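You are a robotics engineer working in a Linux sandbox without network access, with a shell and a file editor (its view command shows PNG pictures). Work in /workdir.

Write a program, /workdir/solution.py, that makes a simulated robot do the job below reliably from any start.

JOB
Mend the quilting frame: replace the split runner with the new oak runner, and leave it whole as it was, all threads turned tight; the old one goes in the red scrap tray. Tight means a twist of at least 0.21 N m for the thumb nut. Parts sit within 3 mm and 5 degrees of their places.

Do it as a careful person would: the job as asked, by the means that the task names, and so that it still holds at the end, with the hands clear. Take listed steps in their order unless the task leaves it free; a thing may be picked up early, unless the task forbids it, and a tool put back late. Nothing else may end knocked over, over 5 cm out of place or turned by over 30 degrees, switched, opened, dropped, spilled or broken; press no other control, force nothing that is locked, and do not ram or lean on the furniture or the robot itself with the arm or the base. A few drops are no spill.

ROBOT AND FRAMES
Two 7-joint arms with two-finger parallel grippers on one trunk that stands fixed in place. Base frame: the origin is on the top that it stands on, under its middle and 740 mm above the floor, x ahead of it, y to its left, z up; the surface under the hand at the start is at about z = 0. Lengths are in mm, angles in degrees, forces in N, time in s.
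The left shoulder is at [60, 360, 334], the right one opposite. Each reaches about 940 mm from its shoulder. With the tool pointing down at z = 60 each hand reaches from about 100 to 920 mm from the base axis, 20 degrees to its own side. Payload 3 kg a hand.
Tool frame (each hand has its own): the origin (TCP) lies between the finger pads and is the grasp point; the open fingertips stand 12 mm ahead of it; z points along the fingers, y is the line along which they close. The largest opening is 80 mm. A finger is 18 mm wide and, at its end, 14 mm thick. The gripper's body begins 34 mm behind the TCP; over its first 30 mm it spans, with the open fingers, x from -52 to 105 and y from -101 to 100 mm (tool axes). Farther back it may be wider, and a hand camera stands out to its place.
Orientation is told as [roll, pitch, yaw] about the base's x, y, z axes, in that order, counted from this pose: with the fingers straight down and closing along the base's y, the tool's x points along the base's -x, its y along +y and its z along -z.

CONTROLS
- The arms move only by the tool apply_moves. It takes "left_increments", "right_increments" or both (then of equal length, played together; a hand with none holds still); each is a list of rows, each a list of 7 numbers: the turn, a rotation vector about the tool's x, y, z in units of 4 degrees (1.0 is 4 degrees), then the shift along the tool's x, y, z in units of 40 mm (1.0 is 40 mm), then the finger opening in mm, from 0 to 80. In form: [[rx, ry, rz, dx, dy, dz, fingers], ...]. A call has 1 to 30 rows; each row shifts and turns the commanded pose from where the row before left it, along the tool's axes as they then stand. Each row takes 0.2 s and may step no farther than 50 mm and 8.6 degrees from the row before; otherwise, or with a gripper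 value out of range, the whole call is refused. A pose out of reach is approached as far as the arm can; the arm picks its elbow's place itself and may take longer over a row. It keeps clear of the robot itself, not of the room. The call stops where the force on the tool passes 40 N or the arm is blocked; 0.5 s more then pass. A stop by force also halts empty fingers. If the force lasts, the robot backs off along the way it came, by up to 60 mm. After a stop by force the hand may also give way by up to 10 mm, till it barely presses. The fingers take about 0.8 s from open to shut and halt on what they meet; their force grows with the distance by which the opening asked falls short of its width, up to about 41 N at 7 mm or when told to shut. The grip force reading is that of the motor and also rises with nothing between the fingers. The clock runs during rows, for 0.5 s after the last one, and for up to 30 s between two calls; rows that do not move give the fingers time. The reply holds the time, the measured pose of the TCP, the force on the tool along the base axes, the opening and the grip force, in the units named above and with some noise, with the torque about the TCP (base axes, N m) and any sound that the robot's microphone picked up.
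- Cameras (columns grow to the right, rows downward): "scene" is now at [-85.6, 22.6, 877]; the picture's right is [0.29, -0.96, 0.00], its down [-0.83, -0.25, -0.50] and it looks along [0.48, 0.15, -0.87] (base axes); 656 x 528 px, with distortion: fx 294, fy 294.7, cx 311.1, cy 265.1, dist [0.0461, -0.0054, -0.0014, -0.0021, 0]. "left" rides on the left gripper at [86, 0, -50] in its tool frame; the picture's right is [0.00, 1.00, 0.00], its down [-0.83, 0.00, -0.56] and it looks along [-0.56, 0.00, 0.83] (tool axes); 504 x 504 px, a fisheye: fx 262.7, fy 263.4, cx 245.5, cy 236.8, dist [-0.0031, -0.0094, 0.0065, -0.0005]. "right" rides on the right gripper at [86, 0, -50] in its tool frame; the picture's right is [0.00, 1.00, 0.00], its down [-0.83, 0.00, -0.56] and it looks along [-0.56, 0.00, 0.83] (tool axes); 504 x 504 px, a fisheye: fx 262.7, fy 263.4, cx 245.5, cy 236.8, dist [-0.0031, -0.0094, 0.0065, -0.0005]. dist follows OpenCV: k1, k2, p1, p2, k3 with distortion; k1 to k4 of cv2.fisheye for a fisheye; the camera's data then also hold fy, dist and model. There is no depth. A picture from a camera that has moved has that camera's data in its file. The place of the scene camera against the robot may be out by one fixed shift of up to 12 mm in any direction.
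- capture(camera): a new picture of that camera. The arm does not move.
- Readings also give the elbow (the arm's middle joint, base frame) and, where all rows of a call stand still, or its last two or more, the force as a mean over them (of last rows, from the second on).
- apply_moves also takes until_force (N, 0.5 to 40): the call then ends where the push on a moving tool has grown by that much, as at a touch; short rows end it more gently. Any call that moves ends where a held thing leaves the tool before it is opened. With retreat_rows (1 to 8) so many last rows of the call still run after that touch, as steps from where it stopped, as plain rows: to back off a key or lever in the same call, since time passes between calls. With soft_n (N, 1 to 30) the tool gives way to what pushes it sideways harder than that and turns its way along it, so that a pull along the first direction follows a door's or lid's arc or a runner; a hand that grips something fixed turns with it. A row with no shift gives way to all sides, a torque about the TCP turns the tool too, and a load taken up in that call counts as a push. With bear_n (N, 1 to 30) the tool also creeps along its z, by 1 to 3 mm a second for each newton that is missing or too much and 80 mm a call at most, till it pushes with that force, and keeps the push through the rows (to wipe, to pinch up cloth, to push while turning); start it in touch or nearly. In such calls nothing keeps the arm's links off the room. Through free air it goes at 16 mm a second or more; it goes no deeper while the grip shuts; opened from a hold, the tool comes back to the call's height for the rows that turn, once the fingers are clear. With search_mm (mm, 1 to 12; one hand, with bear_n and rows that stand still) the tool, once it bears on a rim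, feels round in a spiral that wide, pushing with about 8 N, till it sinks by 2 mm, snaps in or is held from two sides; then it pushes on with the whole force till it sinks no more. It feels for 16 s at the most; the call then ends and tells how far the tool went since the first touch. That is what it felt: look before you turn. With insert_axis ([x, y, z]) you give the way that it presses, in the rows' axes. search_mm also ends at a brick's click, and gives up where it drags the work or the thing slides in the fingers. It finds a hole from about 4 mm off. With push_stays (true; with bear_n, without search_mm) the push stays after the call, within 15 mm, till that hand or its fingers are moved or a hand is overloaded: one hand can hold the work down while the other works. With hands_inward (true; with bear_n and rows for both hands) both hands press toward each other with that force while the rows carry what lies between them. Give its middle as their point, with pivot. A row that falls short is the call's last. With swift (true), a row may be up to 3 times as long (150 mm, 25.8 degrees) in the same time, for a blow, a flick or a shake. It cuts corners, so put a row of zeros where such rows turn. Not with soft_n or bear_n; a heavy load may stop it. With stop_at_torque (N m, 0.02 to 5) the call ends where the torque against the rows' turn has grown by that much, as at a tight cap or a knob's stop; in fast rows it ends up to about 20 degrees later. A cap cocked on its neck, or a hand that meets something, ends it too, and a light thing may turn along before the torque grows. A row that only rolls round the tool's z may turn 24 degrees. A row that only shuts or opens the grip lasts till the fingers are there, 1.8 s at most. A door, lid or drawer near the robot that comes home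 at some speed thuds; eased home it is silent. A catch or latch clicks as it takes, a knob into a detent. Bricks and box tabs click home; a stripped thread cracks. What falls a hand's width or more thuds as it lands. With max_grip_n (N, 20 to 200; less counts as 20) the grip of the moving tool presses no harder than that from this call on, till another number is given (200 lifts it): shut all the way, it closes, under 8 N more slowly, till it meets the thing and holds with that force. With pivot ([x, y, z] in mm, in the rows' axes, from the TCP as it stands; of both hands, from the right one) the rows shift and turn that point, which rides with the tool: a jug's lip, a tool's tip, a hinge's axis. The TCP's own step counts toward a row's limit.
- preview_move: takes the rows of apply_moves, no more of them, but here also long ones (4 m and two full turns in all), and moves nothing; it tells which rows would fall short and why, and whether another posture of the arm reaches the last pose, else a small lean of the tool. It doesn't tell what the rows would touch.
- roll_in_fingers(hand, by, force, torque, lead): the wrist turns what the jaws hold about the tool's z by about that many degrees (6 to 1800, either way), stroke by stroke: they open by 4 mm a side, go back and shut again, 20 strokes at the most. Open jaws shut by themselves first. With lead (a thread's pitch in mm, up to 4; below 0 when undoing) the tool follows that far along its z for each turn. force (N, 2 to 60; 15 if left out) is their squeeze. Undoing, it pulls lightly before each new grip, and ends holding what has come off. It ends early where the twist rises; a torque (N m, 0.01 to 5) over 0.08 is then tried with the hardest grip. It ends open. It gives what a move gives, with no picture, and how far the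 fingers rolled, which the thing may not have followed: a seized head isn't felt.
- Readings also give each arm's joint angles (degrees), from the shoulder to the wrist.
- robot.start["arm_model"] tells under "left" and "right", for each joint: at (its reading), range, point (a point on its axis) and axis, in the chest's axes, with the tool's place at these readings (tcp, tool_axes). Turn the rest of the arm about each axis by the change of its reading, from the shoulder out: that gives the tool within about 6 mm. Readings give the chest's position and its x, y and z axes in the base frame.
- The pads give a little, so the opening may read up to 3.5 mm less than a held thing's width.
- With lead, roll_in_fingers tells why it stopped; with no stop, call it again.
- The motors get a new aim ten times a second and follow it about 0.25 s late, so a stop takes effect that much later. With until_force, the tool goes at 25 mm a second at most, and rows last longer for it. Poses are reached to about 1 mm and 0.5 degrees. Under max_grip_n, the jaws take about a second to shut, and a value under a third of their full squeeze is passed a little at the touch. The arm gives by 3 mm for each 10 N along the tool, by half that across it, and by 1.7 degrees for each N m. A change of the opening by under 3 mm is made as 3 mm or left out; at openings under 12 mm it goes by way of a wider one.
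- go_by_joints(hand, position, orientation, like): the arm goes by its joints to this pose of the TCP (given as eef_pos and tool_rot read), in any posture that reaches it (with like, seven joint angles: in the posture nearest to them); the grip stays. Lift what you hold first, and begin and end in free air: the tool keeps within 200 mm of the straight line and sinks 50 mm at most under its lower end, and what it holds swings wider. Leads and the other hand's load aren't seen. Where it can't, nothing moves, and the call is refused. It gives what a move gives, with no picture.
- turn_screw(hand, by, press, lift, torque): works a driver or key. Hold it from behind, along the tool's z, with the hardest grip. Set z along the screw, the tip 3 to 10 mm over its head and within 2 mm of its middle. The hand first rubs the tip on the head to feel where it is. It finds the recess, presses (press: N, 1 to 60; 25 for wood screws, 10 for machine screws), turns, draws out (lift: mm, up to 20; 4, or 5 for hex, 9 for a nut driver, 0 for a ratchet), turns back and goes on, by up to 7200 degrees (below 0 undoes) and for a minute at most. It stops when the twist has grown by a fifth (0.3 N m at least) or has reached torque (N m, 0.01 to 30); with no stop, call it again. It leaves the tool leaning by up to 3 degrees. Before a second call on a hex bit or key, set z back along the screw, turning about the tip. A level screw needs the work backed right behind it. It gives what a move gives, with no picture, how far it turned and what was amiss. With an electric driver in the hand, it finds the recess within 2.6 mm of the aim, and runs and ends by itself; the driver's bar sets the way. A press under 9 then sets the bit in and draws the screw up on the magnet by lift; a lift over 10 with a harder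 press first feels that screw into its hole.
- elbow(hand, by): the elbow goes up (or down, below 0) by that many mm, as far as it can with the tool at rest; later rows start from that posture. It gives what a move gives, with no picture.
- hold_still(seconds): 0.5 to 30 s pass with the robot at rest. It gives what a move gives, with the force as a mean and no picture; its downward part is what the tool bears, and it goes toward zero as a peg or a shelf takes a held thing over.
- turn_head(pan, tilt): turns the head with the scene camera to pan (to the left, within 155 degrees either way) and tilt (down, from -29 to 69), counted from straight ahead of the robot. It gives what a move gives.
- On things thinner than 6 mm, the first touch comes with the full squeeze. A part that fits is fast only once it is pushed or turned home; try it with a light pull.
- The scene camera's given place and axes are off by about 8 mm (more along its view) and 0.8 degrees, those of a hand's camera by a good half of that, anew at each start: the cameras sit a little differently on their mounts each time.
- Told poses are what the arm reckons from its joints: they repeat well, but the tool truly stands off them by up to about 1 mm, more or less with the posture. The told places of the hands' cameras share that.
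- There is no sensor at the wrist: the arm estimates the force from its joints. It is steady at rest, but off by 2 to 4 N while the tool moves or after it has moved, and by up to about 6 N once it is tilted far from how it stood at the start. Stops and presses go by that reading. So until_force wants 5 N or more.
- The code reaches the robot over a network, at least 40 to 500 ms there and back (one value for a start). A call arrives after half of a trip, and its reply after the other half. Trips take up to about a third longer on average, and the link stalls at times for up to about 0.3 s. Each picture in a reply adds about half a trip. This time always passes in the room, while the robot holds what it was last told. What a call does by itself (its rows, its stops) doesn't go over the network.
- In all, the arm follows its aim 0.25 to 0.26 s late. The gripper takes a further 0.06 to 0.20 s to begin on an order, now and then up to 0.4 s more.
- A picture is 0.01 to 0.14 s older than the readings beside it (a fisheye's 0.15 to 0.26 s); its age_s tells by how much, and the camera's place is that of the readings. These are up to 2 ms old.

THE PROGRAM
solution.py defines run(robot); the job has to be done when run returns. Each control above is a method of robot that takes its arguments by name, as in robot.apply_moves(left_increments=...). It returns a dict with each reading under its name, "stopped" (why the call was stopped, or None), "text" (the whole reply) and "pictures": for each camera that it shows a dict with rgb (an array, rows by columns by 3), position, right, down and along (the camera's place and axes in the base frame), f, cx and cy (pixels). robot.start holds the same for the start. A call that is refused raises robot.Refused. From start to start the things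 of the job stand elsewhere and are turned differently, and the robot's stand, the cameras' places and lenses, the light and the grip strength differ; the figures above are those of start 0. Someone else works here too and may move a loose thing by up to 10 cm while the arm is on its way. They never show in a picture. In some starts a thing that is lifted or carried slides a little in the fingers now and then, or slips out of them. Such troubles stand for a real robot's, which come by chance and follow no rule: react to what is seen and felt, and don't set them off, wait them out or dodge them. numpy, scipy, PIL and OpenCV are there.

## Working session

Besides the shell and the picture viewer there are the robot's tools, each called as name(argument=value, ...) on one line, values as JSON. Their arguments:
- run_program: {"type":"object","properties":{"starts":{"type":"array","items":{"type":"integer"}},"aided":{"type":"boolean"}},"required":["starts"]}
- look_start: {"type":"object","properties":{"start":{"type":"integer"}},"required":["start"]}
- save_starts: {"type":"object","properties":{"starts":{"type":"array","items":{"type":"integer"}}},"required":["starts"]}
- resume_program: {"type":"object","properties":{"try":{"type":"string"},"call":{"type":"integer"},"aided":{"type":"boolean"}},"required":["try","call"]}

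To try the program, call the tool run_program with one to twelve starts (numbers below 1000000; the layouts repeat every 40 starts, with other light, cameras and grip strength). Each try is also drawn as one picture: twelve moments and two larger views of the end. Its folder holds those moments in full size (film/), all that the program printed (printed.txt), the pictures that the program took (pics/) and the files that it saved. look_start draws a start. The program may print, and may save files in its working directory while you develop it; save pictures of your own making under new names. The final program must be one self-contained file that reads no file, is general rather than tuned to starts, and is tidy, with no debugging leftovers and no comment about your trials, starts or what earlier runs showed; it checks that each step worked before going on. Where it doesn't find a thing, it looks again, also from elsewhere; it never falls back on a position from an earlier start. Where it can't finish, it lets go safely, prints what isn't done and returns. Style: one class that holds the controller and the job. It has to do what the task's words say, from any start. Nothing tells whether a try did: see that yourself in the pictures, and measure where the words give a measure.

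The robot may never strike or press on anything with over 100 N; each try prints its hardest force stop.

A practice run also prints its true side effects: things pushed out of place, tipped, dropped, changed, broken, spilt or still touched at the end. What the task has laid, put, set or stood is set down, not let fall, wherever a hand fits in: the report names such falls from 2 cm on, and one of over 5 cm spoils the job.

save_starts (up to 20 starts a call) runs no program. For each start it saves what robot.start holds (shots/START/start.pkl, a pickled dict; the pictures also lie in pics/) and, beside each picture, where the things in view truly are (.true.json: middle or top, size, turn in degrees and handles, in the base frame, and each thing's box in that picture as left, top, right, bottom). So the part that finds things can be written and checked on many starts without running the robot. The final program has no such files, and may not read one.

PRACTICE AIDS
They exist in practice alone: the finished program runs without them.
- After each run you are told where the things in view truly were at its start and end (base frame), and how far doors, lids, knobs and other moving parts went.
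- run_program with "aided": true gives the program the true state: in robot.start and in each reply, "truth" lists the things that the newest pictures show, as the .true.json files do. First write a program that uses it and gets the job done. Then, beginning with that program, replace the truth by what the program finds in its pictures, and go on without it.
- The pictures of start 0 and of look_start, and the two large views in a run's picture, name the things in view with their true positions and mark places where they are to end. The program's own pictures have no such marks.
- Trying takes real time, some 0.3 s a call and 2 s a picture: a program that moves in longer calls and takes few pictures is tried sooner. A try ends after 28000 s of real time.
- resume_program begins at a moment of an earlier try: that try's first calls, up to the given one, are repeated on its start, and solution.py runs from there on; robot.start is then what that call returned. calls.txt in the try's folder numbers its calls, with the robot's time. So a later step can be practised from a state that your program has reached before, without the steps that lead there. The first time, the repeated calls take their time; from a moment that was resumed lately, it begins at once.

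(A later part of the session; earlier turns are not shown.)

```bash
cd /workdir/dev; ./build.sh final; wc -l /workdir/solution.py; python lint.py; grep -n -i "debug\|trace\|pickle\|open(" /workdir/solution.py | head; cat build.sh
```

```text
1720 ../solution.py
1720 /workdir/solution.py
unused local follow self
unused local behind self
unused local recognise self
unused local turns self
long []
587:    def trace(self, hand, path, **options):
593:        return self.trace(hand, [nudge(np.asarray(change) * k / count) for k in range(count + 1)], **options)
619:        self.trace(hand, path, until_force=10.0)
1371:            self.trace(hand, self.way_out(hand), until_force=12.0)
#!/bin/bash
cd /workdir/dev
if [ "$1" = final ]; then cat src/a_vision.py src/b_job.py > ../solution.py; else cat src/a_vision.py src/b_job.py src/c_debug.py > ../solution.py; fi
python3 -m py_compile ../solution.py && rm -rf ../__pycache__ && wc -l ../solution.py
```

```bash
cd /workdir; sed -n 1,620p solution.py
```

```text
"""Mends the quilting frame: exchanges its split runner for the new oak one.

Lengths are in mm and angles in degrees. A pose is a 4 x 4 matrix. A part's origin is the middle
of its underside, with x along its length. A hand's origin is the TCP, with z up the wrist, y along
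the closing line of the fingers and the camera on the side of -x.
"""
from itertools import islice, product
from types import SimpleNamespace

import cv2
import numpy as np
from scipy.spatial.transform import Rotation

SIDES = (1, -1)
STUD_X, STUD_Y = 125.0, 78.0
FOOT_TOP, RUNNER_TOP, STRETCHER_TOP, STUD_TOP = 50.0, 68.0, 82.0, 96.0


# ---------------------------------------------------------------- poses

def pose(x=0.0, y=0.0, z=0.0, yaw=0.0, pitch=0.0, roll=0.0):
    matrix = np.eye(4)
    matrix[:3, :3] = Rotation.from_euler('xyz', [roll, pitch, yaw], degrees=True).as_matrix()
    matrix[:3, 3] = x, y, z
    return matrix


def nudge(change):
    """The pose of a shift and a rotation vector, given as six numbers."""
    matrix = np.eye(4)
    matrix[:3, :3] = cv2.Rodrigues(np.radians(np.asarray(change[3:6], float)))[0]
    matrix[:3, 3] = change[:3]
    return matrix


def difference(first, second):
    """The six numbers of the nudge that takes the first pose to the second."""
    step = np.linalg.inv(first) @ second
    return np.r_[step[:3, 3], Rotation.from_matrix(step[:3, :3]).as_rotvec(degrees=True)]


def carry(matrix, points):
    return np.asarray(points, float) @ matrix[:3, :3].T + matrix[:3, 3]


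def heading(matrix):
    return np.degrees(np.arctan2(matrix[1, 0], matrix[0, 0]))


def wrap(angle, period=360.0):
    return (angle + period / 2) % period - period / 2


def unit(vectors):
    return vectors / (np.linalg.norm(vectors, axis=-1, keepdims=True) + 1e-9)


# ---------------------------------------------------------------- shapes
# An edge sample is a row: point (0:3), tangent (3:6), direction across the edge (6:9), whether
# that side is known to be the brighter one (9), distance to the next like edge (10), weight (11).

def line(start, end, across, bright=0, grain=14.0, weight=1.0):
    start, end = np.array(start, float), np.array(end, float)
    count = max(3, int(np.linalg.norm(end - start) / 5))
    points = start + np.outer((np.arange(count) + 0.5) / count, end - start)
    return np.c_[points, np.tile([*unit(end - start), *across, bright, grain, weight], (count, 1))]


def ring(x, y, z, radius, bright=0, weight=1.0, count=14):
    angle = np.arange(count) * 2 * np.pi / count
    out = np.c_[np.cos(angle), np.sin(angle), np.zeros(count)]
    return np.c_[[x, y, z] + radius * out, np.cross([0, 0, 1], out), out,
                 np.tile([bright, 2 * radius, weight], (count, 1))]


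def rectangle(half_x, half_y, z, x=0.0, **style):
    sides = [line([x - half_x, s * half_y, z], [x + half_x, s * half_y, z], [0, -s, 0], **style) for s in SIDES]
    ends = [line([x + s * half_x, -half_y, z], [x + s * half_x, half_y, z], [-s, 0, 0], **style) for s in SIDES]
    return np.vstack(sides + ends)


def moved(matrix, edges):
    return np.c_[carry(matrix, edges[:, :3]), edges[:, 3:6] @ matrix[:3, :3].T,
                 edges[:, 6:9] @ matrix[:3, :3].T, edges[:, 9:]]


def solid(half_x, half_y, bottom, top, x=0.0, y=0.0, axis=None):
    """A box, or a cylinder along the axis with that index."""
    return SimpleNamespace(middle=np.array([x, y, (bottom + top) / 2]), axis=axis,
                           half=np.array([half_x, half_y, (top - bottom) / 2]))


def shape(edges, solids, roll=0):
    """A thing as it rests: upright, rolled by 90 so that its top faces -y, or rolled by 180."""
    half = np.max([np.abs(body.middle) + body.half for body in solids], 0) * [1, 1, 0.5]
    return SimpleNamespace(edges=np.vstack(edges), solids=solids, half=half, height=2 * half[2], roll=roll,
                           round=solids[0].axis == 2, depth=15.0 if half[2] < 8.5 else 2 * half[2] + 1)


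def bar_shapes(half_x, half_y, height, holes, tape, **style):
    """A bar upright, on its side and, if that looks different, upside down."""
    def box(half_y, height, **top):
        return [rectangle(half_x, half_y, height, **top), rectangle(half_x, half_y, 0, weight=0.2)]

    flanks = [moved(pose(0, height / 2, half_y, roll=90), marks) for marks in holes + tape]
    flanks += [moved(pose(0, -height / 2, half_y, roll=-90), marks) for marks in holes]
    body = [solid(half_x, half_y, 0, height)]
    shapes = [shape(box(half_y, height, **style) + holes + tape, body),
              shape(box(height / 2, 2 * half_y) + flanks, [solid(half_x, height / 2, 0, 2 * half_y)], 90)]
    return shapes + [shape(box(half_y, height) + holes, body, 180)] * bool(tape)


def runner_shapes(whole):
    tape = [rectangle(100, 10, 18.2, bright=1, grain=10.0)]
    tape += [line([-98, s * (6 + t), 18.2], [98, s * (6 + t), 18.2], [0, s * t, 0], 1, 2.0, 0.4)
             for s in SIDES for t in SIDES]
    if whole:
        tape += [ring(30.67 * k, 0, 18.2, 1.7, bright=1, weight=0.6, count=8) for k in range(-3, 4)]
    return bar_shapes(150, 15, 18, [ring(s * STUD_X, 0, 18, 4.8, bright=1) for s in SIDES], tape, weight=0.4)


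def nut_shapes():
    """A thumb nut upright, on its rim and upside down; its head is 12 thick and has a boss under it."""
    def head(z, **style):
        return ring(0, 0, z, 13.7, count=24, **style)

    hole, boss = ring(0, 0, 16, 4.3, bright=1), ring(0, 0, 16, 8.8)
    rims = np.vstack([moved(pose(0, y, 13.7, roll=90), edges) for y, edges in
                      [(8, head(16)), (8, head(4)), (24, boss)]])
    rims[:, 6:9] = unit(rims[:, 6:9] + np.outer(np.sign(rims[:, 1]), [0, 1, 0]))
    holes = [moved(pose(0, 8 * s, 13.7, roll=90 * s), hole) for s in SIDES]
    return [shape([head(16), hole], [solid(13.7, 13.7, 0, 16, axis=2)]),
            shape([rims] + holes, [solid(13.7, 6, 0, 27.4, 0, -2, 1), solid(8.8, 2, 4.9, 22.5, 0, 6, 1)], 90),
            shape([head(12), head(0, weight=0.5), hole, boss],
                  [solid(13.7, 13.7, 0, 12, axis=2), solid(8.8, 8.8, 12, 16, axis=2)], 180)]


def stand_shape():
    edges = [line([-107, s * 14.7, 28], [107, s * 14.7, 28], [0, s, 0], weight=0.5) for s in SIDES]
    solids = [solid(107, 14.7, 10, 28)]
    for s in SIDES:
        edges.append(rectangle(17.5, 112, 0, s * STUD_X, weight=0.3))
        edges += [line([s * x, -96, FOOT_TOP], [s * x, 96, FOOT_TOP], [1, 0, 0], weight=0.5) for x in (107.5, 142.5)]
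        solids += [solid(17.5, 96, 0, FOOT_TOP, s * STUD_X), solid(17.5, 112, 0, 36, s * STUD_X)]
        for t in SIDES:
            edges.append(ring(s * STUD_X, t * STUD_Y, STUD_TOP - 0.5, 3.5, weight=1.5, count=10))
            solids.append(solid(4, 4, FOOT_TOP, STUD_TOP - 1, s * STUD_X, t * STUD_Y, 2))
    return shape(edges, solids)


STAND = stand_shape()
RUNNERS, SPLIT_RUNNERS, NUTS = runner_shapes(True), runner_shapes(False), nut_shapes()
STRETCHERS = bar_shapes(112, 14, 14, [ring(x, 0, 14, 4.7, bright=1, weight=1.5) for x in (-78, -26, 26, 78)], [],
                        bright=1)
RUNNER, STRETCHER, NUT = RUNNERS[0], STRETCHERS[0], NUTS[0]
TRAY = shape([rectangle(170.5, 43.6, 21.5), rectangle(170.5, 43.6, 0, weight=0.3)], [solid(170.5, 43.6, 0, 21.5)])
LEAFLET_SOLIDS = [solid(218, 102 - 12.5 * k, 0, 45 * (k + 1), 0, 12.5 * k) for k in range(6)]


def on_leaflet(across, up):
    """Points of the leaflet's sheet, which leans back over its foot."""
    across, up = (a.ravel() for a in np.broadcast_arrays(across, up))
    return np.c_[across, up * 150 / 297 - 96.5, up * 265 / 297]


def hand_solids(opening):
    """What of a hand stands in its own camera's view."""
    solids = [solid(44, 105, 33, 100, 8)]
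    for s in SIDES:
        solids += [solid(12, 12, -14, 14, 0, s * (opening / 2 + 10)), solid(14, 24, 8, 40, 0, s * (opening / 2 + 26))]
    return solids


# ---------------------------------------------------------------- pictures

def project(view, points, camera=None):
    camera = view.camera if camera is None else camera
    x, y, z = np.moveaxis((points - camera[:3, 3]) @ camera[:3, :3], -1, 0)
    lens = view.lens
    k = lens['dist']
    if lens['model'] == 'fisheye':
        radius = np.hypot(x, y) + 1e-9
        angle = np.arctan2(radius, z)
        scale = angle * np.polyval([k[3], k[2], k[1], k[0], 1], angle ** 2) / radius
        u, v = x * scale, y * scale
    else:
        a, b = x / np.maximum(z, 1.0), y / np.maximum(z, 1.0)
        r2 = np.minimum(a * a + b * b, 3.0)
        scale = np.polyval([k[4], k[1], k[0], 1], r2)
        u = a * scale + 2 * k[2] * a * b + k[3] * (r2 + 2 * a * a)
        v = b * scale + 2 * k[3] * a * b + k[2] * (r2 + 2 * b * b)
    return np.stack([lens['f'] * u + lens['cx'], lens['fy'] * v + lens['cy']], -1)


def view_of(picture, correction, clarity=1.0):
    """A picture with its camera's pose; clarity is the share of the usual edges that this camera can show."""
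    told = np.eye(4)
    told[:3] = np.c_[picture['right'], picture['down'], picture['along'], picture['position']]
    image = cv2.GaussianBlur(picture['rgb'].astype(np.float32), (0, 0), 0.6)
    usable = np.zeros(image.shape[:2], np.uint8)
    usable[3:-3, 3:-3] = 1
    if picture['model'] == 'fisheye':
        v, u = np.indices(usable.shape)
        usable[np.hypot(u - picture['cx'], v - picture['cy']) > 1.08 * picture['f']] = 0
    return SimpleNamespace(lens=picture, image=image, usable=usable, told=told, camera=told @ nudge(correction),
                           clarity=clarity, blocks=[])


def sample(image, pixels, mode=cv2.INTER_LINEAR):
    return cv2.remap(image, pixels.astype(np.float32), None, mode)


def hidden(eye, points, matrix, solids, margin):
    """Which points have one of the solids between them and the eye."""
    inverse = np.linalg.inv(matrix)
    local = carry(inverse, points)
    ray = carry(inverse, eye) - local
    ray[np.abs(ray) < 1e-6] = 1e-6
    blocked = np.zeros(len(points), bool)
    for body in solids:
        start, half = local - body.middle, body.half + margin
        first, second = (-half - start) / ray, (half - start) / ray
        enter = np.minimum(first, second).max(1).clip(0)
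        leave = np.maximum(first, second).min(1).clip(None, 1)
        hit = enter < leave
        if body.axis is not None:
            offset, way = np.delete(start, body.axis, 1), np.delete(ray, body.axis, 1)
            nearest = np.clip(-(offset * way).sum(1) / (way ** 2).sum(1), enter, leave)
            hit &= np.linalg.norm(offset + nearest[:, None] * way, axis=1) < half[0]
        blocked |= hit
    return blocked


def outline(form, eye):
    """A shape's edges, with the flanks of its cylinders as seen from the eye."""
    edges = [form.edges]
    for body in form.solids:
        if body.axis is not None:
            side = unit(np.cross(eye - body.middle, np.eye(3)[body.axis]))
            reach = np.eye(3)[body.axis] * (body.half - 1)
            for s in SIDES:
                flank = body.middle + s * body.half[0] * side
                edges += [line(flank - reach, flank + reach, s * side, 0, 2 * body.half[0], 1.5)]
    return np.vstack(edges)


def seen_edges(view, model, where):
    """The edges of a model, a list of (shape, pose), that the view can show; in the model's axes."""
    eye = view.camera[:3, 3]
    placed = [(form, where @ seat) for form, seat in model]
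    found = []
    for index, (form, matrix) in enumerate(placed):
        edges = outline(form, carry(np.linalg.inv(matrix), eye))
        points = carry(matrix, edges[:, :3])
        blocked = sample(view.usable, project(view, points)[None], cv2.INTER_NEAREST)[0] == 0
        for other, (other_form, other_matrix) in enumerate(placed):
            blocked |= hidden(eye, points, other_matrix, other_form.solids, -0.3 if other == index else 0.8)
        for solids, other_matrix in view.blocks:
            blocked |= hidden(eye, points, other_matrix, solids, 0.8)
        found.append(moved(model[index][1], edges[~blocked]))
    return np.vstack(found)


def match(view, model, where, reach):
    """Looks across each edge, up to reach away, for where the picture has it."""
    edges = seen_edges(view, model, where)
    world = moved(where, edges)
    pixels = project(view, world[:, :3])
    tangent = unit(project(view, world[:, :3] + 0.2 * world[:, 3:6]) - pixels)
    normal = tangent[:, ::-1] * [1, -1]
    across = ((project(view, world[:, :3] + 0.2 * world[:, 6:9]) - pixels) * normal).sum(1) / 0.2
    normal *= np.sign(across)[:, None]
    scale = view.lens['f'] / np.linalg.norm(world[:, :3] - view.camera[:3, 3], axis=1)
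    window = np.clip(reach * scale, 1.5, 14.0)
    keep = np.abs(across) * edges[:, 10] > np.maximum(2.2, 1.2 * window)
    edges, pixels, tangent, normal, window = (a[keep] for a in (edges, pixels, tangent, normal, window))
    found = SimpleNamespace(view=view, points=edges[:, :3], normal=normal, pixels=pixels, window=window,
                            due=view.clarity * edges[:, 11], weight=edges[:, 11])
    if not keep.any():
        return found
    steps = np.arange(-2 * int(window.max() + 2), 2 * int(window.max() + 2) + 1) / 2
    track = pixels[:, None] + steps[:, None] * normal[:, None]
    spread = np.clip(edges[:, 10] * scale[keep] / 12, 0.3, 1.5)[:, None, None] * tangent[:, None]
    profile = sum(sample(view.image, track + k * spread, cv2.INTER_CUBIC) for k in (-1, 0, 1)) / 3
    slope, steps = profile[:, 2:] - profile[:, :-2], steps[1:-1]
    strength = np.where(edges[:, 9:10] > 0, slope.mean(2).clip(0), np.sqrt((slope ** 2).mean(2)))
    peak = (strength[:, 1:-1] >= strength[:, :-2]) & (strength[:, 1:-1] > strength[:, 2:])
    contrast = strength / (profile[:, 1:-1].mean(2).clip(0) + 25)
    nearness = (1 - (steps[1:-1] / (window[:, None] + 0.75)) ** 2).clip(0)
    merit = peak * np.sqrt(contrast[:, 1:-1]) * nearness
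    rows, best = np.arange(len(edges)), merit.argmax(1) + 1
    before, at, after = (strength[rows, best + k] for k in (-1, 0, 1))
    offset = steps[best] + 0.25 * np.clip((after - before) / (2 * at - before - after + 1e-6), -1, 1)
    found.pixels = pixels + offset[:, None] * normal
    found.weight = edges[:, 11] * (merit.max(1) > 0) * np.clip((contrast[rows, best] - 0.015) / 0.06, 0, 1)
    return found


def solve(matches, where, prior, spread, correction=None):
    """Robust least squares for the pose that the matches show, and for the camera's correction if given."""
    def misfit(values):
        matrix = where @ nudge(values)
        cameras = [m.view.camera if correction is None else m.view.told @ nudge(values[6:]) for m in matches]
        return np.concatenate([((project(m.view, carry(matrix, m.points), camera) - m.pixels) * m.normal).sum(1)
                               for m, camera in zip(matches, cameras)])

    weight, due, window = (np.concatenate([getattr(m, key) for m in matches]) for key in ('weight', 'due', 'window'))
    values = np.zeros(6) if correction is None else np.r_[np.zeros(6), correction]
    bias = np.r_[difference(prior, where), np.zeros(len(values) - 6)]
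< truncated lines 310-347 >
...):
    """Per cell, the way in which it gets brighter, and the doubled angle of its colour edge."""
    level = np.log(cv2.GaussianBlur(image, (0, 0), 0.7) + 25)
    dx, dy = cv2.Sobel(level, cv2.CV_32F, 1, 0) / 8, cv2.Sobel(level, cv2.CV_32F, 0, 1) / 8
    bright = np.dstack([dx.mean(2), dy.mean(2)])
    bright /= np.sqrt((bright ** 2).sum(2, keepdims=True) + 0.07 ** 2)
    doubled = np.dstack([(dx * dx - dy * dy).mean(2), (2 * dx * dy).mean(2)])
    doubled /= (dx * dx + dy * dy).mean(2, keepdims=True) + 0.05 ** 2
    return np.dstack([bright, doubled]) * known[..., None]


def search(view, model, middle, radius, yaws, cell, count=3):
    """The likeliest level poses of a model within radius of middle, at middle's height."""
    overhead, zenith = [], np.array([0, 0, 1e5])
    for form, seat in model:
        edges = moved(seat, outline(form, zenith))
        edges = edges[(edges[:, 10] >= 1.5 * cell) & (edges[:, 11] >= 0.4) & (np.hypot(edges[:, 5], edges[:, 8]) < 0.9)]
        for other_form, other_seat in model:
            edges = edges[~hidden(zenith, edges[:, :3], other_seat, other_form.solids, -0.3)]
        overhead.append(edges)
    edges = np.vstack(overhead)
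    border, half = int(np.linalg.norm(edges[:, :2], axis=1).max() / cell + 2), int(radius / cell)
    levels, level_of = np.unique(edges[:, 2].round(), return_inverse=True)
    channels = [edge_channels(*plan_view(view, middle, half + border, cell, middle[2] + z)) for z in levels]
    size = cv2.getOptimalDFTSize(2 * (half + border) + 1)
    padding = ((0, size - len(channels[0])),) * 2
    spectra = {(level, k): cv2.dft(np.pad(channels[level][..., k].astype(np.float32), padding))
               for level in range(len(levels)) for k in range(4)}
    best = np.full((2 * half + 1,) * 2, -np.inf)
    best_yaw = np.zeros_like(best)
    for yaw in yaws:
        turned = moved(pose(yaw=yaw), edges)
        column, row = (np.round(turned[:, :2] / cell).astype(int) + border).T
        nx, ny, signed = turned[:, 6], turned[:, 7], turned[:, 9]
        wanted = np.c_[nx * signed, ny * signed, (nx * nx - ny * ny) * (1 - signed), 2 * nx * ny * (1 - signed)]
        total = np.zeros((size, size), np.float32)
        for (level, k), spectrum in spectra.items():
            amount = wanted[:, k] * turned[:, 11] * (level_of == level)
            if amount.any():
                kernel = np.zeros((size, size), np.float32)
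                np.add.at(kernel, (row, column), amount)
                total += cv2.mulSpectrums(spectrum, cv2.dft(kernel), 0, conjB=True)
        score = cv2.idft(total, flags=cv2.DFT_REAL_OUTPUT | cv2.DFT_SCALE)[:len(best), :len(best)]
        best_yaw[score > best] = yaw
        best = np.maximum(best, score)
    found = []
    rows, columns = np.indices(best.shape)
    for _ in range(count):
        row, column = np.unravel_index(best.argmax(), best.shape)
        found.append(pose(middle[0] + (column - half) * cell, middle[1] + (row - half) * cell, middle[2],
                          best_yaw[row, column]))
        best[np.hypot(rows - row, columns - column) * cell < 15] = -np.inf
    return found


def find_leaflet(view):
    """The pose of the standing leaflet, a sheet with print on it that is brighter than its surroundings; or None."""
    def read(image, points):
        flat = (points[:, 0] + 1j * points[:, 1]) * np.exp(1j * np.radians(places[:, 2:]))
        world = np.dstack([places[:, :1] + flat.real, places[:, 1:2] + flat.imag, points[:, 2] + 0 * flat.real])
        return cv2.remap(image, project(view, world).astype(np.float32), None, cv2.INTER_LINEAR,
                         borderMode=cv2.BORDER_REPLICATE)

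    def rim(outside):
        across, up = np.linspace(-190, 190, 9), np.linspace(20, 277, 7)
        return np.vstack([on_leaflet(across, -outside), on_leaflet(across, 297 + outside),
                          on_leaflet(-210 - outside, up), on_leaflet(210 + outside, up)])

    level = np.log(view.image[..., 2] + 10)
    paper = cv2.morphologyEx(level, cv2.MORPH_CLOSE, cv2.getStructuringElement(cv2.MORPH_ELLIPSE, (15, 15)))
    ground = cv2.morphologyEx(paper, cv2.MORPH_OPEN, cv2.getStructuringElement(cv2.MORPH_ELLIPSE, (21, 21)))
    ink = cv2.GaussianBlur((ground - level).clip(0, 0.5) * (ground - np.median(ground)).clip(0, 0.5), (0, 0), 4)
    inside = on_leaflet(*np.meshgrid(np.linspace(-180, 180, 7), np.linspace(30, 260, 5)))
    places = np.array(list(product(range(-200, 1001, 40), range(-700, 801, 40), range(0, 360, 15))), float)
    x, y = (view.camera[:2, 3] - places[:, :2]).T
    places = places[y * np.cos(np.radians(places[:, 2])) - x * np.sin(np.radians(places[:, 2])) < 200]
    for step in (40, 20, 10, 5, 2.5):
        contrast = (read(paper, rim(-step - 5)) - read(paper, rim(step + 5))) / 0.3
        score = contrast.clip(0, 1).mean(1) * (read(ink, inside) / 0.08).clip(0, 1).mean(1)
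        best = places[np.argsort(-score)[:60]]
        around = np.array(list(product((-1, 0, 1), repeat=3))) * [0.5, 0.5, 0.1875] * step
        places = np.unique((best[:, None] + around).reshape(-1, 3), axis=0)
    return pose(*best[0, :2], 0, best[0, 2]) if score.max() > 0.15 else None


# ---------------------------------------------------------------- the robot and the job

HANDS = {'right': 1, 'left': -1}
OTHER = {'right': 'left', 'left': 'right'}
TRAVEL = 150.0                  # height of the TCP between places
REACH = (310.0, 770.0)          # from the shoulder, with the fingers down
LIMBS = np.hypot([316.0, 384.0], 82.5)  # upper arm and forearm
WRIST_AT = np.array([-88.0, 207.0])     # the forearm's end from the TCP, outward and up
WRIST = (-197.0, 103.0)         # the part of the last joint's range that is used
REST = (5.0, 330.0, 560.0)      # azimuth outward, distance from the shoulder and height of a resting hand
MEETING = (450.0, 0.0, 400.0)   # where one hand passes a part to the other
FACING = [5.0, -16.0, 4.0, 149.0, 97.0, 84.0, -43.0]    # the joints of an arm whose hand points at the other one
OPEN, AJAR = 44.0, 38.0         # openings of the fingers: to come down round a part, and to turn past a nut
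OFF_CENTRE = 70.0               # a bar that is held farther from its middle is laid down and taken anew
TIP = 38.0                      # how far the open hand goes sideways to tip a part off its side
PITCH = 1.25                    # of the thread
THREAD_TOP = 89.7               # height of a nut's underside where it leaves the thread
STROKE = 300.0                  # of the wrist
TIGHT = (0.28, 0.23)            # N m that a nut has to be felt to hold, early and after many strokes; 0.21 is asked
LIGHT, FIRM, FULL = 22.0, 42.0, 200.0   # N: grips; the light one slips over a nut that has come home
AWKWARD = 25.0                  # the cost of a grip from which on another way is sought
MAP_MIDDLE, MAP_HALF, MAP_CELL = np.array([400.0, 50.0]), 130, 5.0
LEVEL = (10, 10, 1.5, 0.1, 0.1, 5)      # how far the six numbers of a fit may go for a thing that lies flat
LOOSE = (10, 10, 8, 1, 1, 5)
FLAT = (10, 10, 0.1, 0.1, 0.1, 5)
FAR = (20, 20, 5, 0.5, 0.5, 5)
FALLEN = (10, 10, 10, 6, 10, 5)
IN_FINGERS = (2, 1, 5, 0.7, 5, 1.5)

HAND_POINTS = np.array([(x, s * y, z) for s in SIDES for xs, ys, z in
                        [((-9, 9), (22, 36), -12), ((-12, 12), (62,), 15), ((-35, -12, 12, 35), (101,), 34),
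                         ((-40, 45), (30, 55, 80), 34), ((-60, -80, -105), (35,), 34), ((52, -105), (10,), 34),
                         ((0,), (70,), 34)] for x in xs for y in ys], float)


def footprint(form):
    x, y = np.meshgrid(np.linspace(-1, 1, max(3, int(form.half[0] / 12))), (-1, 1))
    return np.c_[x.ravel() * form.half[0], y.ravel() * form.half[1], np.zeros(x.size)]


def raised(matrix, z):
    """The same pose at height z."""
    return pose(z=z - matrix[2, 3]) @ matrix


def levelled(matrix, z):
    return pose(*matrix[:2, 3], z, heading(matrix))


def apart(first, second):
    return np.linalg.norm(first[:2, 3] - second[:2, 3])


def depth_in(placed, points, margin):
    """How deep each point lies in any of the shapes, each with its pose, if they are grown by a margin."""
    return np.max([(body.half + margin - np.abs(carry(np.linalg.inv(at), points) - body.middle)).min(1)
                   for form, at in placed for body in form.solids], 0)


def distance_from(mask):
    return MAP_CELL * cv2.distanceTransform((~mask).astype(np.uint8), cv2.DIST_L2, 5).clip(0, 999)


def without_specks(mask):
    return cv2.morphologyEx(mask.astype(np.uint8), cv2.MORPH_OPEN, np.ones((5, 5))) > 0


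def part(name, forms, seat=None):
    """A part is mounted at its seat on the stand, is held with a grip, or lies at its pose; it waits on its spot."""
    return SimpleNamespace(name=name, forms=forms, form=forms[0], seat=seat, mounted=seat is not None, pose=None,
                           spot=None, grip=None, looks=None, first_looks=None, lost=False, fallen=False)


class FrameMender:
    """Drives the two arms through the repair, finding everything in the cameras' pictures."""

    def __init__(self, robot):
        self.robot = robot
        self.state = dict(robot.start)
        chest = np.array(self.state['chest position'])
        self.shoulder = {hand: chest + self.state['arm_model'][hand]['point'][0] for hand in HANDS}
        self.aim = {hand: self.reading(hand) for hand in HANDS}
        self.opening = {hand: min(80.0, self.state[hand + '_grip_width']) for hand in HANDS}
        self.held = dict.fromkeys(HANDS)
        self.resting = dict.fromkeys(HANDS, False)
        self.correction = {camera: np.zeros(6) for camera in ('scene', *HANDS)}
        self.mount = {hand: np.linalg.inv(self.reading(hand)) @ view_of(self.state['pictures'][hand], np.zeros(6)).told
                      for hand in HANDS}
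        self.bias = {hand: np.eye(4) for hand in HANDS}
        self.clarity = dict.fromkeys(HANDS, 1.0)
        self.calibrated = set()

        self.nuts = [part(f'thumb nut {k + 1}', NUTS, pose(s * STUD_X, t * STUD_Y, STRETCHER_TOP))
                     for k, (s, t) in enumerate(product(SIDES, SIDES))]
        self.stretchers = [part(f'stretcher {k + 1}', STRETCHERS, pose(s * STUD_X, 0, RUNNER_TOP, 90))
                           for k, s in enumerate(SIDES)]
        self.sound = part('sound runner', RUNNERS, pose(0, STUD_Y, FOOT_TOP))
        self.split = part('split runner', SPLIT_RUNNERS, pose(0, -STUD_Y, FOOT_TOP))
        self.new = part('new runner', RUNNERS, self.split.seat)
        self.new.mounted = False
        self.tray = part('scrap tray', [TRAY])
        self.parts = [*self.nuts, *self.stretchers, self.sound, self.split, self.new, self.tray]
        self.stand = None
        self.leaflet = None
        self.maps = None
        self.slid = []
        self.shunned = []
        self.barred = []

    # ------------------------------------------------------------ arms

    def call(self, name, **arguments):
        reply = getattr(self.robot, name)(**arguments)
        self.state.update(reply)
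        return reply

    def reading(self, hand):
        roll, pitch, yaw = self.state[hand + '_tool_rot']
        return pose(*self.state[hand + '_eef_pos'], yaw, pitch, roll)

    def tool(self, hand):
        """The hand's pose, in agreement with its camera."""
        return self.reading(hand) @ self.bias[hand]

    def check_hold(self, hand):
        """Raises if a held part is no longer between the fingers."""
        thing = self.held[hand]
        if thing is not None and abs(self.state[hand + '_grip_width'] - 2 * thing.form.half[1]) > 4.5:
            self.let_go(hand, 0)
            thing.lost = True
            raise RuntimeError(f'{thing.name} slipped out of the fingers')

    def play(self, hand, steps, **options):
        """Plays steps, each six numbers of a nudge and an opening. Tells whether they ran to their end."""
        self.resting[hand] = False
        for first in range(0, len(steps), 30):
            some = np.array(steps[first:first + 30], float)
            rows = np.c_[some[:, 3:6] * [-1, 1, -1] / 4, some[:, :3] * [-1, 1, -1] / 40, some[:, 6]]
            reply = self.call('apply_moves', **{hand + '_increments': rows.tolist()}, **options)
            self.opening[hand] = some[-1, 6]
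            for step in some:
                self.aim[hand] = self.aim[hand] @ nudge(step)
            miss = difference(self.aim[hand], self.reading(hand))
            stopped = reply['stopped'] or np.linalg.norm(miss[:3]) > 6 or np.linalg.norm(miss[3:]) > 4
            if stopped:
                self.aim[hand] = self.reading(hand)
            self.check_hold(hand)
            if stopped:
                return False
        return True

    def pause(self, hand, opening=None, **options):
        """Stands still for a row, or till the fingers are at a new opening."""
        return self.play(hand, [[0] * 6 + [self.opening[hand] if opening is None else opening]], **options)

    def trace(self, hand, path, **options):
        return self.play(hand, [[*difference(a, b), self.opening[hand]] for a, b in zip(path, path[1:])], **options)

    def shift(self, hand, change, pace=25.0, **options):
        """Nudges the aim along a straight line, by pace mm a row at the most."""
        count = int(max(1, np.ceil(np.linalg.norm(change[:3]) / pace), np.ceil(np.linalg.norm(change[3:]) / 7)))
        return self.trace(hand, [nudge(np.asarray(change) * k / count) for k in range(count + 1)], **options)

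    def glide(self, hand, target, pace=25.0, **options):
        return self.shift(hand, difference(self.aim[hand], target @ np.linalg.inv(self.bias[hand])), pace, **options)

    def rise(self, hand, by, pace=25.0, **options):
        return self.shift(hand, difference(self.aim[hand], pose(z=by) @ self.aim[hand]), pace, **options)

    def settle(self, hand, target):
        """Goes to a pose nearby and works off what the joints' friction leaves."""
        for gain in (1.0,) + (0.7,) * 4 + (0.5,) * 9:
            error = difference(self.tool(hand), target)
            there = np.linalg.norm(error[:2]) < 0.3 and np.all(np.abs(error[2:]) < [1.5, 0.6, 0.6, 0.14])
            if there or not self.shift(hand, gain * error, 12.0):
                break

    def touch_down(self, hand, lowest, force=5.0):
        """Lowers the hand gently till it meets something or its TCP is at lowest; gives the height reached."""
        self.rise(hand, lowest - self.tool(hand)[2, 3], 1.8, until_force=force)
        return self.tool(hand)[2, 3]

    def circle_down(self, hand, depth, radius):
        """Lowers the hand along a helix that ends on its own axis, so that a hole can find its stud."""
        share = np.linspace(0, 1, 29)
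        sway = radius * np.minimum(1, 7 * np.minimum(share, 1 - share)) * np.exp(9j * np.pi * share)
        path = [pose(*point) @ self.aim[hand] for point in np.c_[sway.real, sway.imag, -depth * share].round(1)]
        self.trace(hand, path, until_force=10.0)
```

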